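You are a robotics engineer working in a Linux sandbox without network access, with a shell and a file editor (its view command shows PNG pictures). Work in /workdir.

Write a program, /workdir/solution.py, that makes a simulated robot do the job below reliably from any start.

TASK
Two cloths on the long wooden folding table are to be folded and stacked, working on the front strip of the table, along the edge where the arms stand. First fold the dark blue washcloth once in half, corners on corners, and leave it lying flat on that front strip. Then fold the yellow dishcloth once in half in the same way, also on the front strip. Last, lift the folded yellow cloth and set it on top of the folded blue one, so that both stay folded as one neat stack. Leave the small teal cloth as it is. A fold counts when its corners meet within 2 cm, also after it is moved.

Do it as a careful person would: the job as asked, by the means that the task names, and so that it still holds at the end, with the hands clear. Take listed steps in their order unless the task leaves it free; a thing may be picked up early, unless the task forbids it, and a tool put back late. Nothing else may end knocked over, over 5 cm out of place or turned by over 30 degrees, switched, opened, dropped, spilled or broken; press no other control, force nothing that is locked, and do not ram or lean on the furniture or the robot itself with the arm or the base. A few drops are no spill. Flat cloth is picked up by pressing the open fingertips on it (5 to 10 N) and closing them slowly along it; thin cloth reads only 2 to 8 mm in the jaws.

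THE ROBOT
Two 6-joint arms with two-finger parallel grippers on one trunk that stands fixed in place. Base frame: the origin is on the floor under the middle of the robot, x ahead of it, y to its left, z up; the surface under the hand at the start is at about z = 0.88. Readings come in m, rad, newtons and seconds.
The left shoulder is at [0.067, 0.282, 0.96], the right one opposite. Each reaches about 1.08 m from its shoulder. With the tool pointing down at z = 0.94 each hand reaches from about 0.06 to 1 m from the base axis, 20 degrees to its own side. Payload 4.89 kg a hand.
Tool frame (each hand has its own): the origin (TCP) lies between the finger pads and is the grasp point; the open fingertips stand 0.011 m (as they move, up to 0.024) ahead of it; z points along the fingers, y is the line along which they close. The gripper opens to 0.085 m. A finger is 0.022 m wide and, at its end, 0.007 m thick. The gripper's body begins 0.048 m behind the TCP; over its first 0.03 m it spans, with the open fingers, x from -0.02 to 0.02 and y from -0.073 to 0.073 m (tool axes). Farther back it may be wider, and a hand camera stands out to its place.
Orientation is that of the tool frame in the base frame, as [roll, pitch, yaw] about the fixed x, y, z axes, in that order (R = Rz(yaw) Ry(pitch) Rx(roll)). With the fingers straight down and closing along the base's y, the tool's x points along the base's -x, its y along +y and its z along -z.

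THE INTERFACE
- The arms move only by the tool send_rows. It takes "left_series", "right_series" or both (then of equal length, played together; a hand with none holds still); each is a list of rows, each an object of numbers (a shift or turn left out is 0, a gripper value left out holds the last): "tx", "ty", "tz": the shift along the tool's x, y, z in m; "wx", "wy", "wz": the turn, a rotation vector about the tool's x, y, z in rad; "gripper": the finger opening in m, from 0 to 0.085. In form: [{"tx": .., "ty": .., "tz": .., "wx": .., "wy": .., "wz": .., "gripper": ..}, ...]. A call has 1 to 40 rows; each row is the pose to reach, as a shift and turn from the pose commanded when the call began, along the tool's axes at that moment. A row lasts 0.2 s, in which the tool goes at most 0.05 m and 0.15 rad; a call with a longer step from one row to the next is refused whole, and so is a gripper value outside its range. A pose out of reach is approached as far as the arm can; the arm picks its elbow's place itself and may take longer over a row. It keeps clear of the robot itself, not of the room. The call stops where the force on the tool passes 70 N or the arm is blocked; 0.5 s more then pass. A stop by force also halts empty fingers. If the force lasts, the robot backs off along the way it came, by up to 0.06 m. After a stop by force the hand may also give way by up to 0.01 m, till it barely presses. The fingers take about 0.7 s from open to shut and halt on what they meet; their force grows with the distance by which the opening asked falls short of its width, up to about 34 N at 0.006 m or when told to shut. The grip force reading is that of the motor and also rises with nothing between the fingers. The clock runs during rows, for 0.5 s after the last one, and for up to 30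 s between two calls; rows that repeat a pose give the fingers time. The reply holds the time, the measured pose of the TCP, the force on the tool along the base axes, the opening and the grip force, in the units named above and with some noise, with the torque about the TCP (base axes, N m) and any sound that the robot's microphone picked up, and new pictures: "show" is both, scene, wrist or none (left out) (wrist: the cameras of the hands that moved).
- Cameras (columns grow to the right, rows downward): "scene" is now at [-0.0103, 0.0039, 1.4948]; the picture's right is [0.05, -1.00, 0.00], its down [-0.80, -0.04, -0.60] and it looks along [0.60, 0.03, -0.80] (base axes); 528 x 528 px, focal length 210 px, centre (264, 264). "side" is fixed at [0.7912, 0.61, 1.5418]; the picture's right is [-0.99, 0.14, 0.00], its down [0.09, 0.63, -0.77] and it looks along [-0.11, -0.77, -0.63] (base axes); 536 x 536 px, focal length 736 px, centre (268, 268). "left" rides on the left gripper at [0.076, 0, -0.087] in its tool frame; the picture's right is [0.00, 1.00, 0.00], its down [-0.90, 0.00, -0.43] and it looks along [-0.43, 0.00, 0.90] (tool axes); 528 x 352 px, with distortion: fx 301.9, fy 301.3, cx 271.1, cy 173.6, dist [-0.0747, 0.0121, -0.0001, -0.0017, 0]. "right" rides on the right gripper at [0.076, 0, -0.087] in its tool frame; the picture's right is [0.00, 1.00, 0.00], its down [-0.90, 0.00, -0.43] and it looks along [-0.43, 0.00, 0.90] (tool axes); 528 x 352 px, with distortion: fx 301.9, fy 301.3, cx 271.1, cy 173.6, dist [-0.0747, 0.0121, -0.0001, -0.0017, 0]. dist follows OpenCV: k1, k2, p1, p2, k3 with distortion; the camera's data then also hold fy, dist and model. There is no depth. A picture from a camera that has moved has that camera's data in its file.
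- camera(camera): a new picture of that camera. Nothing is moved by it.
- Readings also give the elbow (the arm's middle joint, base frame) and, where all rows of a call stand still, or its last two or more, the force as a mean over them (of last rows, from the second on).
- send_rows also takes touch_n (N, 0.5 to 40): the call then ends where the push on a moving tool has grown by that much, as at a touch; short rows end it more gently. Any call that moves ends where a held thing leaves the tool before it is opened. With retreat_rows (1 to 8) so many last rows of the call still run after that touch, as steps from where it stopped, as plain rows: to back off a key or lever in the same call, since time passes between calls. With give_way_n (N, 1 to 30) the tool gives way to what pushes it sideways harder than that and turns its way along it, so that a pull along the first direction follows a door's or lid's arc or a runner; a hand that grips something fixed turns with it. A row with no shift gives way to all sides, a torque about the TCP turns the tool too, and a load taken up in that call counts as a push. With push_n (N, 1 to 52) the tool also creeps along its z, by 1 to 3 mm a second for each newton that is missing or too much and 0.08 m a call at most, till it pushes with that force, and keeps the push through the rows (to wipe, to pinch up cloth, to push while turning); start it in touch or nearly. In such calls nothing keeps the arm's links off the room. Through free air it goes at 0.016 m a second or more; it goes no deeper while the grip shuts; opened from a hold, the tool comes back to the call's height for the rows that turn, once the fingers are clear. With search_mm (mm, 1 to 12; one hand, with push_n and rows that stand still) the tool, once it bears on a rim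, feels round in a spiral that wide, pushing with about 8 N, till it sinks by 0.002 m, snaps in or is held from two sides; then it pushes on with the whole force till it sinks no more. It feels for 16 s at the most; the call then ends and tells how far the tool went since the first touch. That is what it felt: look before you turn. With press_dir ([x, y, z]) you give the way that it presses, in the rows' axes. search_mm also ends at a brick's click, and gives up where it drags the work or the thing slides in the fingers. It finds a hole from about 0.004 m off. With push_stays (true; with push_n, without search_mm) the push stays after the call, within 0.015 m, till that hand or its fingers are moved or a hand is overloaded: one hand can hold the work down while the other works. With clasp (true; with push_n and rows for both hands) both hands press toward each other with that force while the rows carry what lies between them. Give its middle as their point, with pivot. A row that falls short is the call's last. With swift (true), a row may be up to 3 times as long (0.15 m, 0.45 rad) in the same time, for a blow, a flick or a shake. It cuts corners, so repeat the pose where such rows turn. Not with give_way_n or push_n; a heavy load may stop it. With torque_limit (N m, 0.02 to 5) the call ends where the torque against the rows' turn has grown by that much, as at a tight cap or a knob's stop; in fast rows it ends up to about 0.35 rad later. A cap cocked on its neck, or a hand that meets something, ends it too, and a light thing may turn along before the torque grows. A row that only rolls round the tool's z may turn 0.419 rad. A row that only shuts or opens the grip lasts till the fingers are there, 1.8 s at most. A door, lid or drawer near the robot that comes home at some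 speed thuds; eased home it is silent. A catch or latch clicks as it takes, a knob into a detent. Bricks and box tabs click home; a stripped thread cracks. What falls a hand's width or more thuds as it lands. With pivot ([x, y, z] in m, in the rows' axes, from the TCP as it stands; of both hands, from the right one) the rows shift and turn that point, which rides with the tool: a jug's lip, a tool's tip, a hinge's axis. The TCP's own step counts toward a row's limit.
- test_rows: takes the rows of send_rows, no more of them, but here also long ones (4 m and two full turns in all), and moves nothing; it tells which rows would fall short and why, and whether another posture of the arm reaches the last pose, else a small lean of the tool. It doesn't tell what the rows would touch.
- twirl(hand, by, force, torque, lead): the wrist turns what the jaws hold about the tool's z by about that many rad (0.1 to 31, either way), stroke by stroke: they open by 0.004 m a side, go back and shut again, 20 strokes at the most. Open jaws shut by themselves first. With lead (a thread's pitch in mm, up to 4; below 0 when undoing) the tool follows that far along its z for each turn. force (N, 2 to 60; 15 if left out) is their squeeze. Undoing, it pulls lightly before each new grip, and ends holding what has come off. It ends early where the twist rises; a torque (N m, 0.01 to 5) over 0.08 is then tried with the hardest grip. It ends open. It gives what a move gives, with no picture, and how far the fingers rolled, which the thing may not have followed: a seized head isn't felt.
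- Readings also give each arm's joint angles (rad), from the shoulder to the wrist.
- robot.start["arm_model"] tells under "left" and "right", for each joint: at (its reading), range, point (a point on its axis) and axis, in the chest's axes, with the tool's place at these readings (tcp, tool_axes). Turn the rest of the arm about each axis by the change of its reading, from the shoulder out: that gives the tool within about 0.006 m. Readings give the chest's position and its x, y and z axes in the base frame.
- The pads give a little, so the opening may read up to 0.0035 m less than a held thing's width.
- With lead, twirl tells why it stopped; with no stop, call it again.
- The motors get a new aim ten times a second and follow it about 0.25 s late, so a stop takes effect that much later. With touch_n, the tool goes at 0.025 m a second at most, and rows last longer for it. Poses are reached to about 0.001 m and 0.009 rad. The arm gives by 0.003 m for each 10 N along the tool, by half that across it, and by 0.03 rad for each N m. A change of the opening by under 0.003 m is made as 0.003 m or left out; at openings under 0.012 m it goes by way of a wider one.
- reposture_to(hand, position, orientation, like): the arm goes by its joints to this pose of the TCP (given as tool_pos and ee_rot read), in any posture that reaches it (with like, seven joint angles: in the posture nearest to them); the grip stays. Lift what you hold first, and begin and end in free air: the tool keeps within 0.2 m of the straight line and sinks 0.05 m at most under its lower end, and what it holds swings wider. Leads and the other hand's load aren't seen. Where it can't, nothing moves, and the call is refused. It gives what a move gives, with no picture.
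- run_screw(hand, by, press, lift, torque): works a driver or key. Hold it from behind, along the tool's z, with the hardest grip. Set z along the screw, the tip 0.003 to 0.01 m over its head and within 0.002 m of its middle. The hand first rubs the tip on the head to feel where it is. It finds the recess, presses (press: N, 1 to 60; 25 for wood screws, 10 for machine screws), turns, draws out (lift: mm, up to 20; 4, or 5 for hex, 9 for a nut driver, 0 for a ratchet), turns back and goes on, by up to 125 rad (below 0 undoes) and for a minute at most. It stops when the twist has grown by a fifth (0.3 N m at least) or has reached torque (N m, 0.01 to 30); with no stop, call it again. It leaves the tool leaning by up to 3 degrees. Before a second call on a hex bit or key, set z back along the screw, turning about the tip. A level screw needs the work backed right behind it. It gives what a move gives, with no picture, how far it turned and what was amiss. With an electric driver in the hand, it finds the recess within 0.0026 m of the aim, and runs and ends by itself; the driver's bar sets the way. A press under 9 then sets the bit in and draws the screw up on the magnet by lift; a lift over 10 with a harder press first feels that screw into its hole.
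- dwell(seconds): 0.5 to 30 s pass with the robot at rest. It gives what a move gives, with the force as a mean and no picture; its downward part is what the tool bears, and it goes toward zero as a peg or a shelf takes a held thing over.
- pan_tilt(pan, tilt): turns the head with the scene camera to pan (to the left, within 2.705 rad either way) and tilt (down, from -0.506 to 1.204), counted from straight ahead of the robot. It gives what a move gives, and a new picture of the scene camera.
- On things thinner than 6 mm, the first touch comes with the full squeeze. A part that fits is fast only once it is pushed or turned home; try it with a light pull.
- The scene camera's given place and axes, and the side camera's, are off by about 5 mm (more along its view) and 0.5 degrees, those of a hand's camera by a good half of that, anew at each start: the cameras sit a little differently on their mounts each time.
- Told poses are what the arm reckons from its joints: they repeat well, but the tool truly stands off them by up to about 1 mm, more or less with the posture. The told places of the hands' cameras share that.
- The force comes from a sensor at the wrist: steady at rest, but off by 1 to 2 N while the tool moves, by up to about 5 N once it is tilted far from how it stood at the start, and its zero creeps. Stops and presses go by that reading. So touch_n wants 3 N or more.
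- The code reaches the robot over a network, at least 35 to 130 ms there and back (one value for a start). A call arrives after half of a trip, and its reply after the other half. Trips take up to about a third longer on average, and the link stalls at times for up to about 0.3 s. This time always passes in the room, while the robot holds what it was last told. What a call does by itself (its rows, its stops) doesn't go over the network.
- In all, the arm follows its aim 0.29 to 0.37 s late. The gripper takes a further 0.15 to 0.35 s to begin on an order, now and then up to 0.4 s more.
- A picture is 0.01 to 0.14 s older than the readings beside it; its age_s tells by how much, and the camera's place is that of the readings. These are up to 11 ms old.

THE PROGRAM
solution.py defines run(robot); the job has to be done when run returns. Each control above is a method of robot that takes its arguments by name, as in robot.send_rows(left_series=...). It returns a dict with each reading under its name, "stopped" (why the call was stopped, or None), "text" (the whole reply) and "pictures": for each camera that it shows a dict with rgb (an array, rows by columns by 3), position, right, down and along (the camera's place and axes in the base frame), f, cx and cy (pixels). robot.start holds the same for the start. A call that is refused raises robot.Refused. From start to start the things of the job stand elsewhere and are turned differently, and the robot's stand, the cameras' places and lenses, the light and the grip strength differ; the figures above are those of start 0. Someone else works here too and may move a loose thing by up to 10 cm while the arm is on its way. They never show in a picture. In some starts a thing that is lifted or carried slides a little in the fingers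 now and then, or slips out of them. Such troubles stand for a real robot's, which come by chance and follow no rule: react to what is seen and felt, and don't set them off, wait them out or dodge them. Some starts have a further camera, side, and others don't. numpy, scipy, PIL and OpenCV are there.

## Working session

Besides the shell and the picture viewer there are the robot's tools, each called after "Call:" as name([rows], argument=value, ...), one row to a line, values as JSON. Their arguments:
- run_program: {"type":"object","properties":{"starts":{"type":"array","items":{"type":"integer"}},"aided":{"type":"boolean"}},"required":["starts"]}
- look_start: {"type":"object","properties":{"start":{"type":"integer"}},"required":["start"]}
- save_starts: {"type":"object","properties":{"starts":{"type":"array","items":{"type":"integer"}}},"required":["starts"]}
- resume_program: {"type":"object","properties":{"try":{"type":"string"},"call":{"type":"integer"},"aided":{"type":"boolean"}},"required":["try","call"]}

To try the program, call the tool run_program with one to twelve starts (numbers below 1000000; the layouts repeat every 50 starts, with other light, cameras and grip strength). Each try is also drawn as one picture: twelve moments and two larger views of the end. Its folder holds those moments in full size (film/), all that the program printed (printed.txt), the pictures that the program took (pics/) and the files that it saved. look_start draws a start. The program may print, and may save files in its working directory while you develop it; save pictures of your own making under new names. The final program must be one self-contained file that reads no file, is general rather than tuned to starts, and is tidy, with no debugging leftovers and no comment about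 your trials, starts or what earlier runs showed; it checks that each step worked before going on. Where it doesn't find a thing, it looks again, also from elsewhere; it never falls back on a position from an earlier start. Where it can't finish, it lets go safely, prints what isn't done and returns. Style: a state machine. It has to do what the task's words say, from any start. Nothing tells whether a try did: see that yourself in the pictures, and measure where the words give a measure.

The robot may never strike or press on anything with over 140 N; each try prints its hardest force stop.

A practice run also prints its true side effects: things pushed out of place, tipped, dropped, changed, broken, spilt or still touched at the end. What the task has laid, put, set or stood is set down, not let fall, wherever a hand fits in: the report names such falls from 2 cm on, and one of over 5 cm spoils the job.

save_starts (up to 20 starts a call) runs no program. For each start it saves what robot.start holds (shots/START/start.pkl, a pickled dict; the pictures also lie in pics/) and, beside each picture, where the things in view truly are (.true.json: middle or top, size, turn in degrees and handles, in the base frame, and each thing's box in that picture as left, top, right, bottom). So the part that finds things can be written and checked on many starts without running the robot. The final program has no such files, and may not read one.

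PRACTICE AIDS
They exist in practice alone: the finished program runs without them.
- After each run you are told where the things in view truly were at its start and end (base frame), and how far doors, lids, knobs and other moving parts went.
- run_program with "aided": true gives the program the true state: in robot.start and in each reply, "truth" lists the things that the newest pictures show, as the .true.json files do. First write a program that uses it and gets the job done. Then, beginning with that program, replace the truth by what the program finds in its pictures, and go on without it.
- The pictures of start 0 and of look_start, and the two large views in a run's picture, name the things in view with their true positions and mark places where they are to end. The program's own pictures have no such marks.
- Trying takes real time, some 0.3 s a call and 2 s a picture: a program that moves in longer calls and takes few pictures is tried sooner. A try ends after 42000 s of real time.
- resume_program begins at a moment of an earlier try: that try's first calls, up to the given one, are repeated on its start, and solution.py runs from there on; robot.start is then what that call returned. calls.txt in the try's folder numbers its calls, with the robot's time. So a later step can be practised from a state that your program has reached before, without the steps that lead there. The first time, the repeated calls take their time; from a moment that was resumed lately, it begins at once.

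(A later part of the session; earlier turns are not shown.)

```bash
cd /workdir; cat solution.py
```

```text
"""Fold the blue cloth, fold the yellow cloth, and stack the yellow one on the blue one.

Both hands work side by side. They pinch a cloth at its two far corners and lay these on the
near ones; the folded yellow cloth is carried by its crease. The head camera finds the cloths
and the free table, the hand cameras measure the corners. Pairs of points are arrays with the
left hand's row first; points on the table have z = 0, and heights are added where needed.
"""
from collections import Counter, namedtuple

import cv2
import numpy as np
from scipy.spatial.transform import Rotation

HANDS = ("left", "right")
SIDES = np.array([[1.0], [-1.0]])
AHEAD = np.array([1.0, 0.0, 0.0])
UP = np.array([0.0, 0.0, 1.0])

ARM_BASES = np.array([[0.06, 0.42, 0.0], [0.06, -0.42, 0.0]])
REACH = 0.88            # level distance from an arm's base, tool down, just over the table
WRIST = 0.25            # reach that is lost for each radian that a hand leans away from the robot
TABLE = 0.88            # height of the table's top
TABLE_FACE = 0.038      # how far the slab's front face seems to stand out from its top edge
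STRIP_DEPTH = 0.22

WIDE_OPEN = 0.085
EMPTY_GAP = 0.0012      # jaws that read less hold nothing
LOOP_GAP = 0.0061       # jaws that read more on a crease may hold a loop of the upper layer alone
NARROWEST = 0.145       # cloth that has room for both hands side by side
BEYOND_EDGE = 0.012     # from the cloth's edge to the outer finger, before a pinch
SLIDE_FORCE = 5.0
LEAN = 0.5              # of the hands, toward where they lay the cloth down
FRESH_SETBACK = 0.0115  # how far the upper hem may lie behind the lower one, just after a fold
FINAL_SETBACK = 0.0185  # and in the stack
TRIES = 4

# bite: cloth between the inner finger and the edge; inset: from the cloth's side to the finger's middle;
# gap: the least that the jaws read when they have it all; lean: raises the finger on the robot's side.
Pinch = namedtuple("Pinch", "bite inset force gap lean", defaults=(EMPTY_GAP, 0.0))
HEM = Pinch(0.022, 0.016, 7.0)
CREASE = Pinch(0.034, 0.02, 9.5, gap=0.0018)     # deep and firm, so that the jaws get the lower layer too
UPPER_HEM = Pinch(0.045, 0.016, 3.5, lean=0.1)   # light, so that the jaws get the upper layer alone

# spring: how much farther than its length a released hem falls, left and right;
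# sweep: the height of the finger that smooths the hem; play: how much deeper than half a good fold may look.
Fabric = namedtuple("Fabric", "spring sweep play")
FABRICS = {"blue": Fabric((0.007, 0.007), 0.016, 0.008),
           "yellow": Fabric((-0.007, 0.001), 0.011, 0.006)}


class GiveUp(Exception):
    """The job cannot be finished."""


# ---------------------------------------------------------------- geometry

def unit(vector):
    return vector / np.linalg.norm(vector)


def spin(vector):
    return Rotation.from_rotvec(vector).as_matrix()


def heading(direction):
    return np.arctan2(direction[1], direction[0])


def fingertip(gap):
    """How far the fingertips stand ahead of the TCP at this opening."""
    return np.sqrt(0.0575 ** 2 - (gap / 2 - 0.0055) ** 2) - 0.033


def spare_reach(pairs):
    """How much farther than a pair of points, or than each of many pairs, both hands could go."""
    return REACH - np.linalg.norm((pairs - ARM_BASES)[..., :2], axis=-1).max(axis=-1)


def hand_axes(ahead, lean=0.0):
    """Both tools' axes: fingers down, closing along `ahead`, cameras on the outer sides.

    A positive lean tips the hands' bodies toward `ahead`.
    """
    down = np.diag([-1.0, 1.0, -1.0])
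    tip = spin(np.cross(UP, ahead) * lean)
    return np.array([tip @ spin(UP * (heading(ahead) - side * np.pi / 2)) @ down for side in (1, -1)])


class Outline:
    """A cloth's near and far pairs of corners on the table."""

    def __init__(self, near, far):
        self.near, self.far = near, far
        self.centre = (near + far).mean(axis=0) / 2
        self.across = unit(near[0] + far[0] - near[1] - far[1])
        self.ahead = np.cross(self.across, UP)
        self.depths = (far - near) @ self.ahead
        self.widths = np.array([near[0] - near[1], far[0] - far[1]]) @ self.across

    def moved(self, shift, turn):
        return Outline(*((np.array([self.near, self.far]) - self.centre) @ spin(UP * turn).T + self.centre + shift))

    def inside(self, corners, inset, back=0.0):
        """The pair of corners, drawn in from the sides and back toward the robot."""
        return corners - SIDES * self.across * inset - self.ahead * back

    def reversed(self):
        """The same outline with near and far swapped, for work on the near edge."""
        other = Outline(self.near, self.far)
        other.near, other.far, other.ahead = self.far, self.near, -self.ahead
        return other

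    def is_even(self):
        """Whether the cloth shows as a filled rectangle."""
        return self.fill > 0.78 and np.ptp(self.depths) < 0.018 and np.ptp(self.widths) < 0.018

    def rim(self):
        ring = np.array([self.near[0], self.near[1], self.far[1], self.far[0]])
        return np.linspace(ring, np.roll(ring, -1, axis=0), 8, endpoint=False).reshape(-1, 3)


# ---------------------------------------------------------------- pictures

def project(picture, points):
    """Pixel columns and rows of base-frame points; far off the picture for those out of view."""
    rays = points - picture["position"]
    depth = rays @ picture["along"]
    x, y = (rays @ picture[axis] / np.maximum(depth, 1e-3) for axis in ("right", "down"))
    r2 = np.minimum(x * x + y * y, 4.0)
    k1, k2, p1, p2, k3 = picture.get("dist", np.zeros(5))
    radial = 1 + r2 * (k1 + r2 * (k2 + r2 * k3))
    x, y = (x * radial + 2 * p1 * x * y + p2 * (r2 + 2 * x * x),
            y * radial + p1 * (r2 + 2 * y * y) + 2 * p2 * x * y)
    pixels = np.stack([picture["cx"] + picture["f"] * x, picture["cy"] + picture.get("fy", picture["f"]) * y], -1)
    return np.where(depth[..., None] > 0.02, pixels - 0.5, -1e4).astype(np.float32)


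def log_light(picture, points):
    """The logarithm of the colours that a picture shows at a grid of points."""
    return np.log(cv2.remap(picture["rgb"], project(picture, points), None, cv2.INTER_LINEAR) + 8.0)


def table_grid(centre, ahead, half_depth, half_width, cell):
    """Points on the table, with rows along `ahead` and columns from right to left."""
    rows = np.arange(-half_depth, half_depth, cell)[:, None, None]
    columns = np.arange(-half_width, half_width, cell)[None, :, None]
    return centre + rows * ahead + columns * np.cross(UP, ahead)


def colour_masks(picture, grid, height, bare):
    """Where the grid is seen, and where it shows wood, blue or yellow.

    Colours are taken relative to the grid's part `bare`, which is mostly wood, so that the
    light's colour and the shadows drop out.
    """
    pixels = project(picture, grid + UP * height)
    seen = ((pixels >= 1) & (pixels <= np.array(picture["rgb"].shape[1::-1]) - 2)).all(axis=-1)
    light = log_light(picture, grid + UP * height)
    tints = np.dstack([light[..., 0] - light[..., 1], light[..., 1] - light[..., 2], light.mean(axis=-1)])
    tints = cv2.GaussianBlur(tints, (3, 3), 0)
    if (seen & bare).any():
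        tints -= np.median(tints[seen & bare], axis=0)
    red, yellow, bright = np.moveaxis(tints, -1, 0)
    hue = yellow - 1.8 * red
    masks = {"seen": seen,
             "wood": seen & (abs(red + yellow) < 0.3) & (abs(hue) < 0.25) & (bright > -0.8),
             "blue": seen & (red + yellow < -0.78) & (hue < 0.42),
             "yellow": seen & (yellow > 0.1) & (hue > 0.25)}
    masks["table"] = masks["wood"] | grown(masks["blue"] | masks["yellow"], 2)
    return masks


def grown(mask, cells):
    return cv2.dilate(mask.astype(np.uint8), np.ones((2 * cells + 1,) * 2, np.uint8)) > 0


def largest_blob(mask, ground):
    """The largest blob of a mask that lies on `ground`, filled, and its boundary as (rows, columns)."""
    mask = cv2.morphologyEx(mask.astype(np.uint8), cv2.MORPH_OPEN, np.ones((3, 3), np.uint8))
    contours = cv2.findContours(mask, cv2.RETR_EXTERNAL, cv2.CHAIN_APPROX_NONE)[0]
    for contour in sorted(contours, key=cv2.contourArea, reverse=True):
        blob = cv2.drawContours(np.zeros_like(mask), [contour], 0, 1, cv2.FILLED)
        if ground[grown(blob, 6) & ~grown(blob, 3)].mean() > 0.4:
            return blob > 0, (contour[:, 0, 1], contour[:, 0, 0])
    return None


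def find_corner(boundary, first, second):
    """The boundary's corner that points along two square directions, from the edges next to it."""
    along = np.stack([boundary @ first, boundary @ second], axis=-1)
    tip = along[along.sum(axis=1).argmax()]
    corner = tip.copy()
    for axis in (0, 1):
        back = tip - along
        edge = (back[:, 1 - axis] > 0.004) & (back[:, 1 - axis] < 0.028) & (back[:, axis] < back[:, 1 - axis])
        if edge.any():
            corner[axis] = np.median(along[edge, axis])
    return corner[0] * first + corner[1] * second


def find_outline(masks, colour, grid, ahead):
    """The outline of the cloth of this colour, its axis the one nearest to `ahead`; None if unseen."""
    found = largest_blob(masks[colour], masks["table"])
    if found is None:
        return None
    blob, edge = found
    area = blob.sum() * np.linalg.norm(grid[1, 0] - grid[0, 0]) ** 2
    if area < 0.006:
        return None
    boundary = grid[edge]
    _, size, angle = cv2.minAreaRect(boundary[:, :2].astype(np.float32))
    turn = (np.radians(angle) - heading(ahead) + np.pi / 4) % (np.pi / 2) - np.pi / 4
    ahead = spin(UP * turn) @ ahead
    outline = Outline(*(np.array([find_corner(boundary, end * ahead, side * np.cross(UP, ahead))
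                                  for side in (1, -1)]) for end in (-1, 1)))
    outline.area, outline.fill = area, area / np.prod(size)
    outline.whole = not grown(np.pad(~masks["seen"][1:-1, 1:-1], 1, constant_values=True), 2)[edge].any()
    return outline


def hand_masks(pictures, cloth, height):
    """A fine grid around a cloth and its masks, each half from the hand camera on its side."""
    grid = table_grid(cloth.centre, cloth.ahead, 0.18, 0.18, 0.001)
    bare = ((abs((grid - cloth.centre) @ cloth.ahead) > cloth.depths.max() / 2 + 0.01)
            | (abs((grid - cloth.centre) @ cloth.across) > cloth.widths.max() / 2 + 0.01))
    left, right = (colour_masks(picture, grid, height, bare) for picture in pictures)
    on_left = np.arange(grid.shape[1]) >= grid.shape[1] // 2
    return {name: np.where(on_left, left[name], right[name]) for name in left}, grid


def hem_setback(picture, corner, ahead, inward, height):
    """How far the upper layer's hem, a dark line, lies behind a near corner; 0 if it covers the corner."""
    steps = np.arange(0.003, 0.059, 0.001)
    strip = corner + steps[:, None, None] * ahead + np.arange(0.006, 0.014, 0.001)[:, None] * inward
    light = log_light(picture, strip + UP * height).mean(axis=(1, 2))
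    drops = light[:-3] - light[3:]
    return steps[drops.argmax() + 3] if drops.max() > 0.4 else 0.0


def finger_offset(picture):
    """How far the camera truly sits beside its told place, from its view of the shut fingers."""
    light = np.log(cv2.GaussianBlur(picture["rgb"], (3, 3), 0) + 8.0)
    row, column, distance = int(picture["cy"] + 0.15 * picture["f"]), int(picture["cx"]), 0.12
    band = light[row - 10:row + 10, column - 60:column + 60]
    tint = band[..., 0] - band[..., 2]
    behind = np.median(np.hstack([tint[:, :12], tint[:, -12:]]))
    finger = abs(tint - behind) > 0.5 * abs(np.median(tint[:, 45:75]) - behind)
    columns = np.nonzero(finger.mean(axis=0) > 0.5)[0]
    if not len(columns):
        return 0.0
    middle = column - 60 + (columns[0] + columns[-1] + 1) / 2
    offset = (picture["cx"] - middle) / picture["f"] * distance
    return offset if abs(offset) < 0.007 else 0.0


class TableMap:
    """The head camera's view of the table: the cloths, the front edge and the free wood."""

    CELL = 0.004

    def __init__(self, picture):
        self.grid = table_grid(AHEAD * 0.6, AHEAD, 0.36, 0.8, self.CELL)
        before_robot = (abs(self.grid[..., 0] - 0.65) < 0.17) & (abs(self.grid[..., 1]) < 0.6)
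        self.masks = colour_masks(picture, self.grid, TABLE + 0.002, before_robot)
        top = cv2.morphologyEx(self.masks["table"].astype(np.uint8), cv2.MORPH_OPEN, np.ones((21, 9), np.uint8))
        count, labels, stats, _ = cv2.connectedComponentsWithStats(top)
        if count < 2 or stats[1:, cv2.CC_STAT_WIDTH].max() < 50:
            raise GiveUp("the table is not in view")
        top = labels == 1 + stats[1:, cv2.CC_STAT_AREA].argmax()
        columns = np.nonzero(top.any(axis=0))[0]
        edge = self.grid[top.argmax(axis=0)[columns], columns]
        normals = spin(UP * np.arange(-0.4, 0.4, 0.004)[:, None]) @ AHEAD
        offsets = edge @ normals.T
        best = np.minimum(abs(offsets - np.median(offsets, axis=0)), 0.01).sum(axis=0).argmin()
        self.ahead, self.front = normals[best], np.median(offsets[:, best]) + TABLE_FACE

    def cloth(self, colour, ahead):
        return find_outline(self.masks, colour, self.grid, ahead)

    def plan_slide(self, colour, cloth, folded):
        """The smallest shift and turn after which both hands can work on the cloth; None if it lies well."""
        own = grown(largest_blob(self.masks[colour], self.masks["table"])[0], 2)
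        free = cv2.morphologyEx((own | self.masks["wood"]).astype(np.uint8), cv2.MORPH_CLOSE, np.ones((3, 3), np.uint8))
        clearance = cv2.distanceTransform(free, cv2.DIST_L2, 5) * self.CELL

        def room(points):
            cells = np.rint((points - self.grid[0, 0])[..., :2] / self.CELL).astype(int)
            rows, columns = np.moveaxis(np.clip(cells, 0, np.array(clearance.shape) - 1), -1, 0)
            return clearance[rows, columns].min(axis=-1)

        def slack(turned, shifts):
            """The least margin of all that the cloth's place has to meet, for each shift."""
            shifts = shifts[:, None]
            pinch = turned.inside(turned.far, HEM.inset) + shifts
            crease = (turned.far if folded else (turned.near + turned.far) / 2) + shifts
            return np.min([spare_reach(pinch),
                           room(pinch + turned.ahead * 0.02) - 0.028,
                           ((turned.near + shifts) @ self.ahead).min(axis=-1) - self.front - 0.002,
                           self.front + STRIP_DEPTH - 0.03 - (crease @ self.ahead).max(axis=-1),
                           np.full(len(shifts), 0.1 * (0.45 - abs(heading(turned.ahead))))], axis=0)

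        if slack(cloth, np.zeros((1, 3)))[0] >= 0:
            return None
        shifts = table_grid(np.zeros(3), AHEAD, 0.25, 0.25, 0.005).reshape(-1, 3)
        plans = []
        for turn in np.arange(-0.6, 0.61, 0.05):
            turned = cloth.moved(0, turn)
            margin = np.minimum(slack(turned, shifts), room(turned.rim() + shifts[:, None]) - 0.008)
            for share in (0.25, 0.5, 0.75):
< truncated lines 310-421 >
...lf.slide_plan = None
        self.visits = Counter()

    @property
    def colour(self):
        return "blue" if self.steps[0] == "fold blue" else "yellow"

    def run(self):
        state = self.survey
        while state:
            self.visits[state, self.steps[0]] += 1
            if self.visits[state, self.steps[0]] > TRIES * (4 if state in (self.survey, self.inspect) else 1):
                raise GiveUp(f"too many tries at '{state.__name__}'")
            state = state()

    def finish(self):
        """Set down whatever is held, let go, and take the hands clear."""
        if self.arms.holding().any():
            self.arms.place_tips(self.arms.tips * [1, 1, 0] + UP * (TABLE + 0.025), self.arms.axes)
            self.arms.let_go()
        self.park()

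    # -- looking

    def park(self):
        """Lift both hands, then take them aside, clear of the head camera's view."""
        places = self.arms.read("tool_pos")
        if places[:, 2].min() < TABLE + 0.1:
            places[:, 2] = np.maximum(places[:, 2], TABLE + 0.11)
            self.arms.move(places, self.arms.axes)
        self.arms.move(np.array([0.55, 0.0, TABLE + 0.26]) + SIDES * [0, 0.22, 0], hand_axes(AHEAD))

    def hand_pictures(self, calibrate=False):
        """Both hand cameras' pictures, with their places corrected; to calibrate, the jaws have to be shut."""
        pictures = [self.arms.picture(hand) for hand in HANDS]
        if calibrate:
            self.camera_offsets = [finger_offset(picture) for picture in pictures]
        return [{**picture, "position": picture["position"] + offset * np.array(picture["right"])}
                for picture, offset in zip(pictures, self.camera_offsets)]

    def look_at(self, colour, height=TABLE + 0.004, half_span=0.068):
        """Measure a cloth from above with the hand cameras; None if it is not near where it was last seen."""
        for _ in range(3):
            cloth = self.cloths[colour]
            self.arms.move(cloth.centre + SIDES * cloth.across * half_span + UP * (TABLE + 0.17),
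                           hand_axes(cloth.ahead), 0.0, step=0.03)
            pictures = self.hand_pictures(calibrate=cloth.depths.min() > 0.15)
            masks, grid = hand_masks(pictures, cloth, height)
            seen = find_outline(masks, colour, grid, cloth.ahead)
            if seen is None:
                return None
            seen.setback = max(hem_setback(picture, corner, seen.ahead, -side * seen.across, height)
                               for picture, corner, side in zip(pictures, seen.near, SIDES))
            self.cloths[colour] = seen
            if seen.whole and np.linalg.norm(seen.centre - cloth.centre) < 0.03:
                return seen
        return None

    def is_open(self, colour, cloth):
        depth, width = self.sizes.get(colour, (cloth.depths.mean(), cloth.widths.mean()))
        return cloth.is_even() and min(depth, width) > NARROWEST and cloth.area > 0.85 * depth * width

    def is_halved(self, colour, cloth):
        depth, width = self.sizes[colour]
        return cloth.depths.max() < depth / 2 + FABRICS[colour].play and abs(cloth.widths[0] - width) < 0.014

    def is_folded(self, colour, cloth, setback):
        """Corners meet if the cloth is half as deep and no wider, and the lower layer does not stick out."""
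        return (colour in self.folded and self.is_halved(colour, cloth) and cloth.is_even()
                and cloth.area > 0.35 * np.prod(self.sizes[colour]) and cloth.setback < setback)

    # -- handling

    def approach(self, colour, grip):
        """Hover over the far corners and measure them once more; None if they are no longer there."""
        cloth, opening = self.cloths[colour], grip.bite + BEYOND_EDGE
        above = cloth.inside(cloth.far, grip.inset, grip.bite - opening / 2) + UP * (TABLE + 0.085)
        self.arms.move(above, hand_axes(cloth.ahead), opening)
        masks, grid = hand_masks(self.hand_pictures(), cloth, TABLE + 0.004)
        corners = []
        for corner, side in zip(cloth.far, SIDES):
            found = largest_blob(masks[colour] & (np.linalg.norm(grid - corner, axis=-1) < 0.05), masks["table"])
            if found is None:
                return None
            corners.append(find_corner(grid[found[1]], cloth.ahead, side * cloth.across))
        if np.linalg.norm(corners - cloth.far, axis=1).max() > 0.012:
            return None
        return Outline(cloth.near, np.array(corners))

    def deepened(self, grip):
        return grip._replace(bite=grip.bite + self.extra_bite)

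    def gather(self, cloth, grip, tips, opening):
        """Press the open fingertips down from `tips` and shut them; True if both hands have the cloth."""
        if (self.arms.place_tips(tips, hand_axes(np.cross(cloth.across, UP), grip.lean), opening)
                and self.arms.press(grip.force) and self.arms.tips[:, 2].max() < TABLE + 0.012):
            self.arms.shut_on_cloth(-cloth.ahead, opening, grip.force)
            if self.arms.holding(grip.gap).all():
                return True
        self.arms.let_go()
        self.extra_bite = min(self.extra_bite + 0.003, 0.006)
        return False

    def pinch(self, cloth, grip):
        """Pinch up the outline's far edge next to both corners."""
        opening = grip.bite + BEYOND_EDGE
        tips = cloth.inside(cloth.far, grip.inset, grip.bite - opening / 2) + UP * (TABLE + 0.02)
        return self.gather(cloth, grip, tips, opening)

    def pinch_more(self, cloth, grip):
        """Loosen the jaws around the pinched cloth and gather a little more of it."""
        tips = self.arms.tips * [1, 1, 0] - cloth.ahead * 0.002 + UP * (TABLE + 0.012)
        self.arms.move(self.arms.read("tool_pos") + UP * 0.008, self.arms.axes, 0.012, step=0.004)
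        return self.gather(cloth, grip, tips, 0.03)

    def carry(self, tips, ahead, leans):
        """Carry the cloth along a path; if a hand loses it, take it back along that path and let go."""
        start = self.arms.tips
        if self.arms.carry(tips, ahead, leans) and self.arms.holding().all():
            return True
        reached = np.linalg.norm(np.array(tips) - self.arms.tips, axis=-1).sum(axis=-1).argmin()
        self.arms.carry([*tips[:reached][::-1], start + UP * 0.005], ahead, [*leans[:reached][::-1], 0.0])
        self.arms.let_go()
        return False

    def raise_edge(self, cloth, hang):
        """Lift the pinched far edge until the cloth hangs under it; True if both hands still have it."""
        start, angles = self.arms.tips, np.linspace(0, np.pi / 2, 15)[1:]
        tips = [start - cloth.ahead * 0.7 * hang * (1 - np.cos(a)) + UP * (hang + 0.06) * np.sin(a) for a in angles]
        return self.carry(tips, np.cross(cloth.across, UP), np.zeros(len(tips)))

    def lay_down(self, end, ahead, hang):
        """Trail a hanging cloth down along `ahead`, so that it lies flat behind the fingertips at `end`."""
        top, shares = hang + 0.03, np.linspace(0, 1, 19)
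        tips = [end - ahead * (top + 0.02) * (1 - s) + UP * top * max(0.0, 1 - s / 0.92) for s in shares]
        leans = np.clip(spare_reach(end) / WRIST, 0, LEAN) * (0.7 + 0.3 * shares)
        self.arms.place_tips(tips[0] + UP * 0.01, hand_axes(ahead, leans[0]))
        self.arms.carry(tips, ahead, leans)

    def smooth_out(self, way):
        """Release a hem and draw the trailing fingers over it along `way`, which unrolls the pinch's curl."""
        start, ahead = self.arms.tips, way * np.sign(way @ AHEAD)
        lean = -np.arcsin(np.mean(self.arms.axes[:, :, 2] @ ahead))
        shares, sink = np.linspace(0, 1, 9)[1:], start[:, 2:] - TABLE - FABRICS[self.colour].sweep
        self.arms.set_jaws(0.02)
        self.arms.carry([start + way * 0.045 * s - UP * sink * min(1, 2 * s) for s in shares],
                        ahead, lean * np.maximum(0, 1 - 1.3 * shares))
        self.arms.let_go()

    def lay_folded(self, place, height):
        """Lay the yellow cloth, which hangs by its crease, on the middle of an outline."""
        beyond_middle = self.hang - self.picked_from.depths.mean() / 2 + 0.007
        end = place.centre + SIDES * place.across * self.arms.half_span + place.ahead * beyond_middle
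        self.lay_down(end + UP * height, place.ahead, self.hang + 0.002)
        self.arms.let_go()
        self.cloths["yellow"] = self.picked_from.moved(place.centre - self.picked_from.centre,
                                                       heading(place.ahead) - heading(self.picked_from.ahead))

    # -- states

    def survey(self):
        """Find the cloths with the head camera, turning the head if need be, and see if they lie well."""
        self.park()
        colours = ("blue", "yellow") if self.steps[0] == "stack" else (self.colour,)
        for pan in (None, 0.0, 0.5, -0.5):
            if pan is not None:
                self.robot.pan_tilt(pan=pan, tilt=0.85)
            table = TableMap(self.arms.picture("scene"))
            found = {c: table.cloth(c, self.cloths[c].ahead if c in self.cloths else AHEAD) for c in colours}
            missing = [c for c, cloth in found.items() if cloth is None or not cloth.whole]
            if not missing:
                break
        else:
            raise GiveUp(f"the {missing[0]} cloth is not to be seen")
        self.cloths.update(found)
        if len(found) == 2 and np.linalg.norm(found["blue"].centre - found["yellow"].centre) < 0.1:
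            return self.check_stack
        for colour, cloth in found.items():
            plan = table.plan_slide(colour, cloth, folded=cloth.depths.max() < 0.13)
            if plan and self.visits[self.slide, self.steps[0]] < TRIES:
                self.slide_plan = (cloth, *plan)
                return self.slide
        return self.inspect

    def slide(self):
        """Press on the cloth's middle with one open hand and draw it to a better place."""
        cloth, shift, turn = self.slide_plan
        hand = int(cloth.centre[1] < 0)
        goal, axes = self.arms.read("tool_pos"), self.arms.axes
        axes[hand] = hand_axes(cloth.ahead)[hand]
        opening = float(np.clip(cloth.depths.min() - 0.05, 0.02, WIDE_OPEN))
        for height, step in ((0.08, 0.04), (0.018, 0.02)):
            goal[hand] = cloth.centre + UP * (TABLE + fingertip(opening) + height)
            self.arms.move(goal, axes, opening, step, hands=(hand,))
        if self.arms.press(SLIDE_FORCE, hands=(hand,)):
            axes[hand] = spin(UP * turn) @ axes[hand]
            self.arms.move(self.arms.read("tool_pos") + shift, axes, step=0.01, hands=(hand,), push_n=SLIDE_FORCE)
        return self.survey

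    def inspect(self):
        """Look closely at the cloth in work and choose by how it lies: folded, open or neither."""
        colour = self.colour
        cloth = self.look_at(colour)
        if cloth is None:
            return self.survey
        if self.is_folded(colour, cloth, FRESH_SETBACK):
            if self.steps[0] == "stack":
                return self.grasp_crease
            self.steps.pop(0)
            self.extra_bite = 0.0
            return self.survey
        if self.steps[0] == "stack":
            self.steps.insert(0, "fold yellow")
        if self.is_open(colour, cloth):
            self.sizes.setdefault(colour, (cloth.depths.mean(), cloth.widths.mean()))
            return self.fold
        return self.spread

    def fold(self):
        """Pinch the far corners, swing them onto the near ones, and smooth the hem out."""
        fabric, grip = FABRICS[self.colour], self.deepened(HEM)
        cloth = self.approach(self.colour, grip)
        if cloth is None or not self.pinch(cloth, grip):
            return self.survey
        start = self.arms.tips
        end = cloth.inside(cloth.near, grip.inset, -grip.bite - np.c_[list(fabric.spring)]) + UP * (TABLE + 0.018)
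        shares, rise = np.linspace(0, 1, 21)[1:], 0.36 * cloth.depths.mean()
        tips = [start + (end - start) * (1 - np.cos(np.pi * s)) / 2 + UP * rise * np.sin(np.pi * s) for s in shares]
        if not self.carry(tips, cloth.ahead, -LEAN * shares):
            return self.survey
        self.smooth_out(-cloth.ahead)
        self.folded.add(self.colour)
        self.cloths[self.colour] = Outline(cloth.near, (cloth.near + cloth.far) / 2)
        return self.inspect

    def spread(self):
        """Open a cloth that lies badly: lift it by one layer of its near edge and lay it out again."""
        cloth = self.cloths[self.colour]
        if cloth.widths[0] < NARROWEST:
            raise GiveUp(f"the {self.colour} cloth lies crumpled")
        edge, hang = cloth.reversed(), self.sizes.get(self.colour, (0.2,))[0] - HEM.bite
        if self.pinch(edge, self.deepened(UPPER_HEM if cloth.setback else HEM)) and self.raise_edge(edge, hang):
            self.lay_down(cloth.inside(cloth.near, HEM.inset, 0.015 - hang) + UP * (TABLE + 0.018), cloth.ahead, hang)
            self.smooth_out(cloth.ahead)
            self.folded.discard(self.colour)
        return self.survey

    def grasp_crease(self):
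        """Pinch the folded yellow cloth at both ends of its crease and lift it."""
        grip = self.deepened(CREASE)
        cloth = self.approach("yellow", grip)
        if cloth is None or not self.pinch(cloth, grip):
            return self.survey
        if self.arms.read("finger_gap").max() > LOOP_GAP and not self.pinch_more(cloth, grip):
            return self.survey
        self.picked_from, self.hang = self.cloths["yellow"], np.mean((self.arms.tips - cloth.near) @ cloth.ahead)
        return self.stack if self.raise_edge(cloth, self.hang) else self.survey

    def stack(self):
        """Carry the yellow cloth over the blue one and lay it there; if in doubt, lay it back."""
        base = self.look_at("blue", half_span=self.arms.half_span)
        if base is not None and self.arms.holding().all():
            if self.is_halved("blue", base):
                self.lay_folded(base, TABLE + 0.022)
                return self.check_stack
            self.steps.insert(0, "fold blue")
        self.lay_folded(self.picked_from, TABLE + 0.014)
        return self.survey

    def check_stack(self):
        """The yellow cloth has to lie folded, square and in the middle on the blue one."""
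        cloth, base = self.look_at("yellow", height=TABLE + 0.016), self.cloths["blue"]
        if cloth is None:
            return self.survey
        if not self.is_folded("yellow", cloth, FINAL_SETBACK):
            raise GiveUp("the yellow cloth's corners have come apart on the stack")
        if np.linalg.norm(cloth.centre - base.centre) > 0.025 or abs(cloth.across @ base.ahead) > 0.2:
            raise GiveUp("the yellow cloth lies askew on the blue one")
        self.steps.pop(0)
        return None


def run(robot):
    job = Job(robot)
    try:
        job.run()
    except (GiveUp, robot.Refused) as reason:
        print(f"Not done: {', '.join(job.steps)} ({reason}).")
    job.finish()
```

View /workdir/runs/027_start25/film.png

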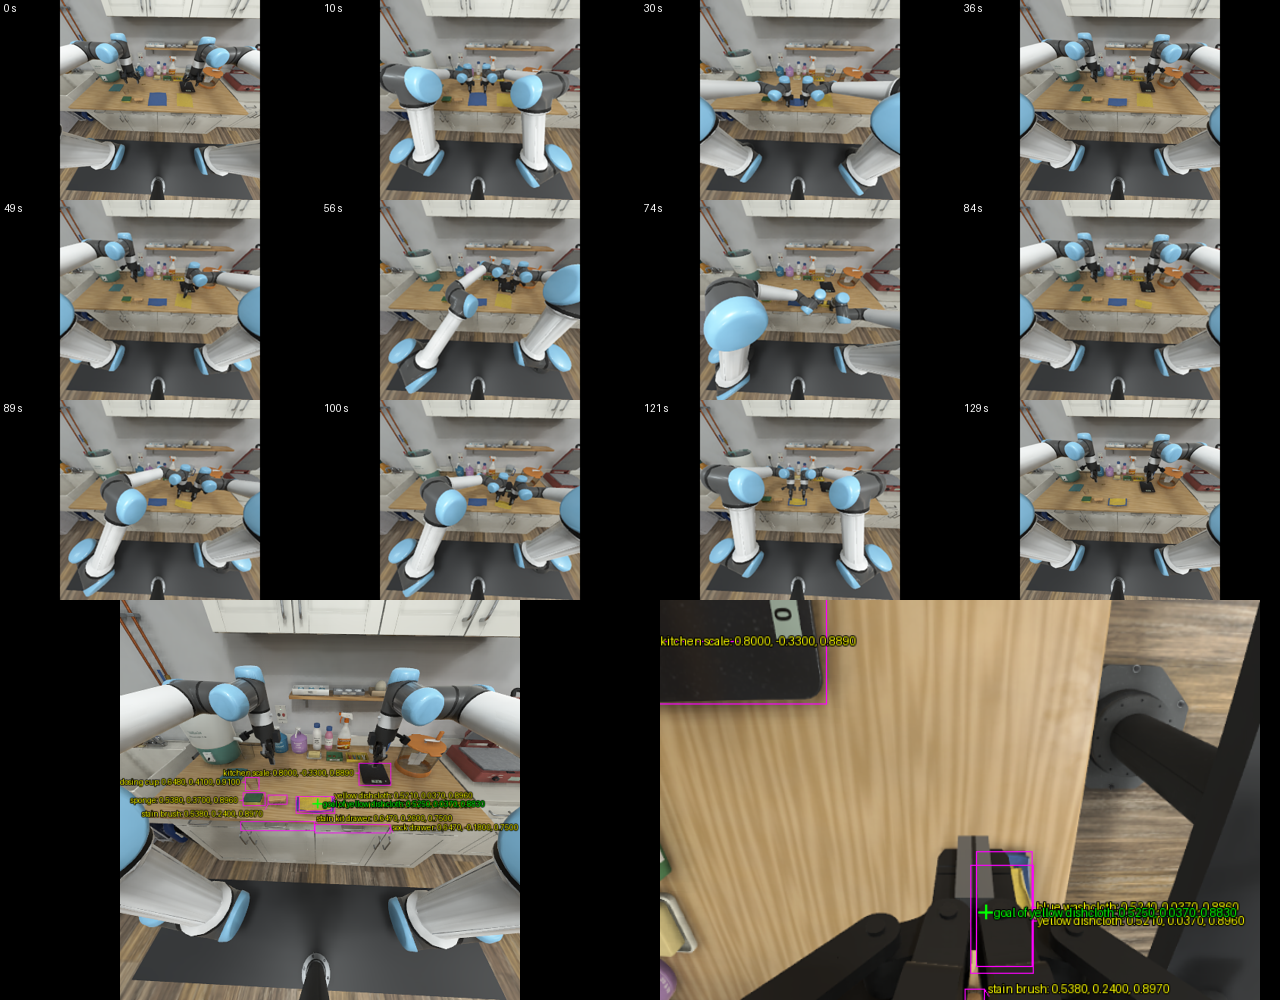

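View /workdir/runs/027_start29/film.png

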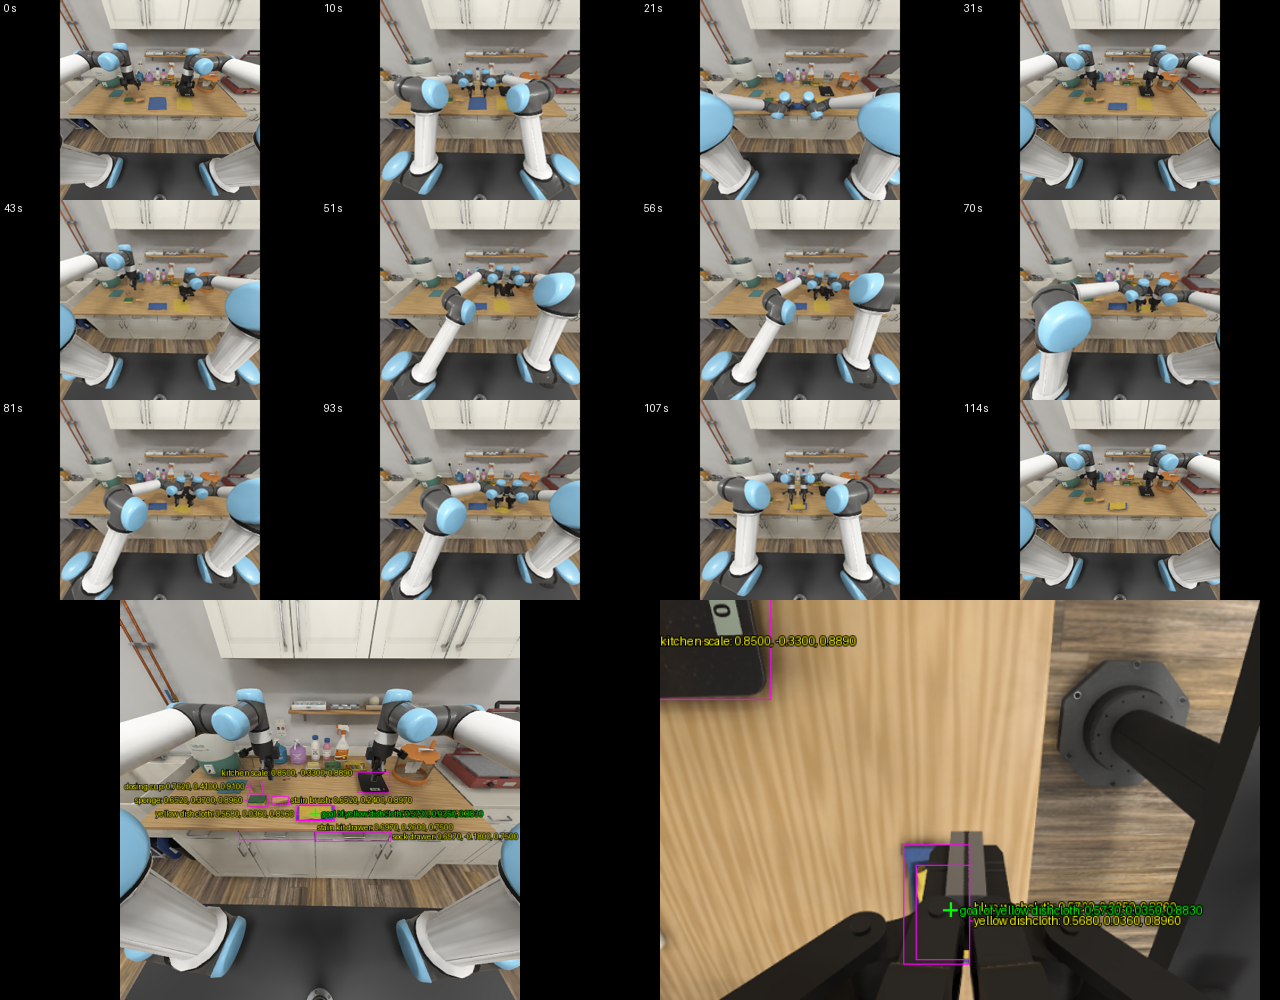

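```bash
cd /workdir; sed -n 305,425p solution.py; for d in runs/027_start*; do echo -n "$d: "; awk '{printf "%s", substr($4,1,1)}' $d/calls.txt; echo; done
```

```text
        plans = []
        for turn in np.arange(-0.6, 0.61, 0.05):
            turned = cloth.moved(0, turn)
            margin = np.minimum(slack(turned, shifts), room(turned.rim() + shifts[:, None]) - 0.008)
            for share in (0.25, 0.5, 0.75):
                margin[room(cloth.moved(0, turn * share).rim() + share * shifts[:, None]) <= 0] = -1
            cost = np.linalg.norm(shifts, axis=1) + 0.1 * abs(turn) - 8 * np.minimum(margin, 0.014)
            plans.append((cost.min(), turn, shifts[cost.argmin()], margin[cost.argmin()]))
        _, turn, shift, margin = min(plans, key=lambda plan: plan[0])
        return (shift, turn) if margin > 0 else None


# ---------------------------------------------------------------- arms

class Arms:
    """Moves both hands by poses in the base frame and keeps the last readings."""

    def __init__(self, robot):
        self.robot, self.reply = robot, robot.start

    def read(self, name):
        return np.array([self.reply[f"{hand}_{name}"] for hand in HANDS])

    @property
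    def axes(self):
        return Rotation.from_euler("xyz", self.read("ee_rot")).as_matrix()

    @property
    def tips(self):
        return self.read("tool_pos") + self.axes[:, :, 2] * fingertip(self.read("finger_gap"))[:, None]

    @property
    def half_span(self):
        return np.linalg.norm(np.diff(self.tips, axis=0)) / 2

    def send(self, rows, **options):
        """Play rows, given by the hand's index; True if they ran to their end."""
        self.reply = self.robot.send_rows(**{f"{HANDS[i]}_series": series for i, series in rows.items()}, **options)
        return not self.reply["stopped"]

    def follow(self, poses, gap=None, hands=(0, 1), **options):
        """Go through (TCP pair, axes pair) poses, one to a row."""
        places, axes = self.read("tool_pos"), self.axes
        rows = {i: [] for i in hands}
        for goal, goal_axes in poses:
            for i in hands:
                shift = axes[i].T @ (goal[i] - places[i])
                turn = Rotation.from_matrix(axes[i].T @ goal_axes[i]).as_rotvec()
                row = dict(zip(("tx", "ty", "tz", "wx", "wy", "wz"), map(float, (*shift, *turn))))
                rows[i].append(row if gap is None else {**row, "gripper": gap})
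        return self.send(rows, **options)

    def move(self, goal, goal_axes, gap=None, step=0.04, **options):
        """Go straight to a pose of both TCPs."""
        places, axes = self.read("tool_pos"), self.axes
        turns = Rotation.from_matrix(goal_axes @ axes.transpose(0, 2, 1)).as_rotvec()
        count = max(np.linalg.norm(goal - places, axis=1).max() / step, np.linalg.norm(turns, axis=1).max() / 0.12)
        shares = np.linspace(0, 1, min(int(count) + 1, 40) + 1)[1:]
        return self.follow([(places + (goal - places) * s, spin(turns * s) @ axes) for s in shares], gap, **options)

    def carry(self, tips, ahead, leans):
        """Lead the fingertips along a path while the hands lean."""
        axes = [hand_axes(ahead, lean) for lean in leans]
        return self.follow([(pair - both[:, :, 2] * fingertip(0.004), both) for pair, both in zip(tips, axes)])

    def place_tips(self, tips, axes, gap=None):
        return self.move(tips - axes[:, :, 2] * fingertip(gap or 0.004), axes, gap, step=0.02)

    def press(self, force, hands=(0, 1)):
        """Creep down until the fingertips bear on something."""
        for _ in range(6):
            self.send({i: [{}] * 5 for i in hands}, push_n=force)
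            if (self.read("wrist_force")[list(hands), 2] > force - 2.5).all():
                return True
        return False

    def shut_on_cloth(self, toward, opening, force):
        """Shut the pressed jaws slowly, so that the finger on the side `toward` stays where it is."""
        signs = np.sign(self.axes[:, :, 1] @ toward)
        gaps = np.linspace(opening, 0.015, 5)[1:]
        self.send({i: [{"gripper": gap, "ty": signs[i] * (opening - gap) / 2} for gap in gaps]
                   for i in (0, 1)}, push_n=force)
        self.send({i: [{"gripper": 0.0, "ty": signs[i] * shift} for shift in (0.002, 0.004, 0.005, 0.005, 0.005)]
                   for i in (0, 1)}, push_n=force)

    def holding(self, least=EMPTY_GAP):
        gaps = self.read("finger_gap")
        return (gaps > least) & (gaps < 0.015)

    def set_jaws(self, gap, rows=2):
        self.send({i: [{"gripper": gap}] * rows for i in (0, 1)})

    def let_go(self):
        """Open a little and draw the fingers out along themselves."""
        self.set_jaws(0.02)
        self.move(self.read("tool_pos") - self.axes[:, :, 2] * 0.04, self.axes, step=0.01)

    def picture(self, camera):
        return self.robot.camera(camera=camera)["pictures"][camera]


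# ---------------------------------------------------------------- the job

class Job:
    """The state machine: each state is a method that returns the next one."""

    def __init__(self, robot):
        self.robot, self.arms = robot, Arms(robot)
        self.steps = ["fold blue", "fold yellow", "stack"]
        self.camera_offsets = [0.0, 0.0]
        self.cloths = {}            # each cloth's latest outline
        self.sizes = {}             # each cloth's depth and width when it lies open
        self.folded = set()         # the cloths whose far corners have been laid on the near ones
        self.picked_from = None     # the outline that the folded yellow cloth had on the table
        self.hang = 0.0             # how much of it hangs under the fingers
        self.extra_bite = 0.0       # grows with each pinch that misses
        self.slide_plan = None
        self.visits = Counter()

    @property
    def colour(self):
runs/027_start20: scsccsccsssssssssssccscsssssssscsccsccsssssssssssccscsccsccsssssssccsssssccs
runs/027_start21: scsccsccsssssssssssccscsssssssscsccsccsssssssssssccscsccsccsssssssccsssssccs
runs/027_start22: scsccsccsssssssssssccscsssssssscsccsccsssssssssssccscsccsccssssssssssssccsssssccs
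runs/027_start23: scsccsccsssssssssssccscssssssscsccsccsssssssssssccscsccsccssssssssssssccsssssccs
runs/027_start24: scsccsccsssssssssssccscsssssssscsccsccsssssssssssccscsccsccsssssssccsssssccs
runs/027_start25: scsccsccssssssssssssccscsssssssscsccsccssssssssssssccscsccsccssssssssssssccsssssccs
runs/027_start26: scsccsccsssssssssssccscsssssssscsccsccsssssssssssccscsccsccsssssssccsssssccs
runs/027_start27: scsccsccsssssssssssccscsssssssscsccsccsssssssssssccscsccsccssssssssssssccsssssccs
runs/027_start28: scsccsccsssssssssssccscsssssssscsccsccsssssssssssccscsccsccsssssssccsssssccs
runs/027_start29: scsccsccsssssssssssccscsssssssscsccsccsssssssssssccscsccsccssssssssssssccsssssccs
runs/027_start30: scsccsccsssssssssssccscsssssssscsccsccsssssssssssccscsccsccsssssssccsssssccs
runs/027_start31: scsccsccsssssssssssccscsssssssscsccsccssssssssssssccscsccsccsssssssccsssssccs
```

```bash
cd /workdir; ls runs/027_start25/pics | tail -8; python3 - <<'E'
import glob,cv2,numpy as np
tiles=[]
for d in sorted(glob.glob('runs/027_start*')):
    l=sorted(glob.glob(d+'/pics/*left.png'))[-1]; r=sorted(glob.glob(d+'/pics/*right.png'))[-1]
    a=cv2.imread(l)[0:260,150:400]; b=cv2.imread(r)[0:260,150:400]
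    t=np.hstack([a,b]); cv2.putText(t,d[-2:],(4,20),0,0.7,(0,0,255),2); tiles.append(t)
cv2.imwrite('/tmp/ends027.png',np.vstack([np.hstack(tiles[i:i+3]) for i in range(0,12,3)]))
E
```

```text
092_left.json
092_left.png
093_right.json
093_right.png
100_left.json
100_left.png
101_right.json
101_right.png
```

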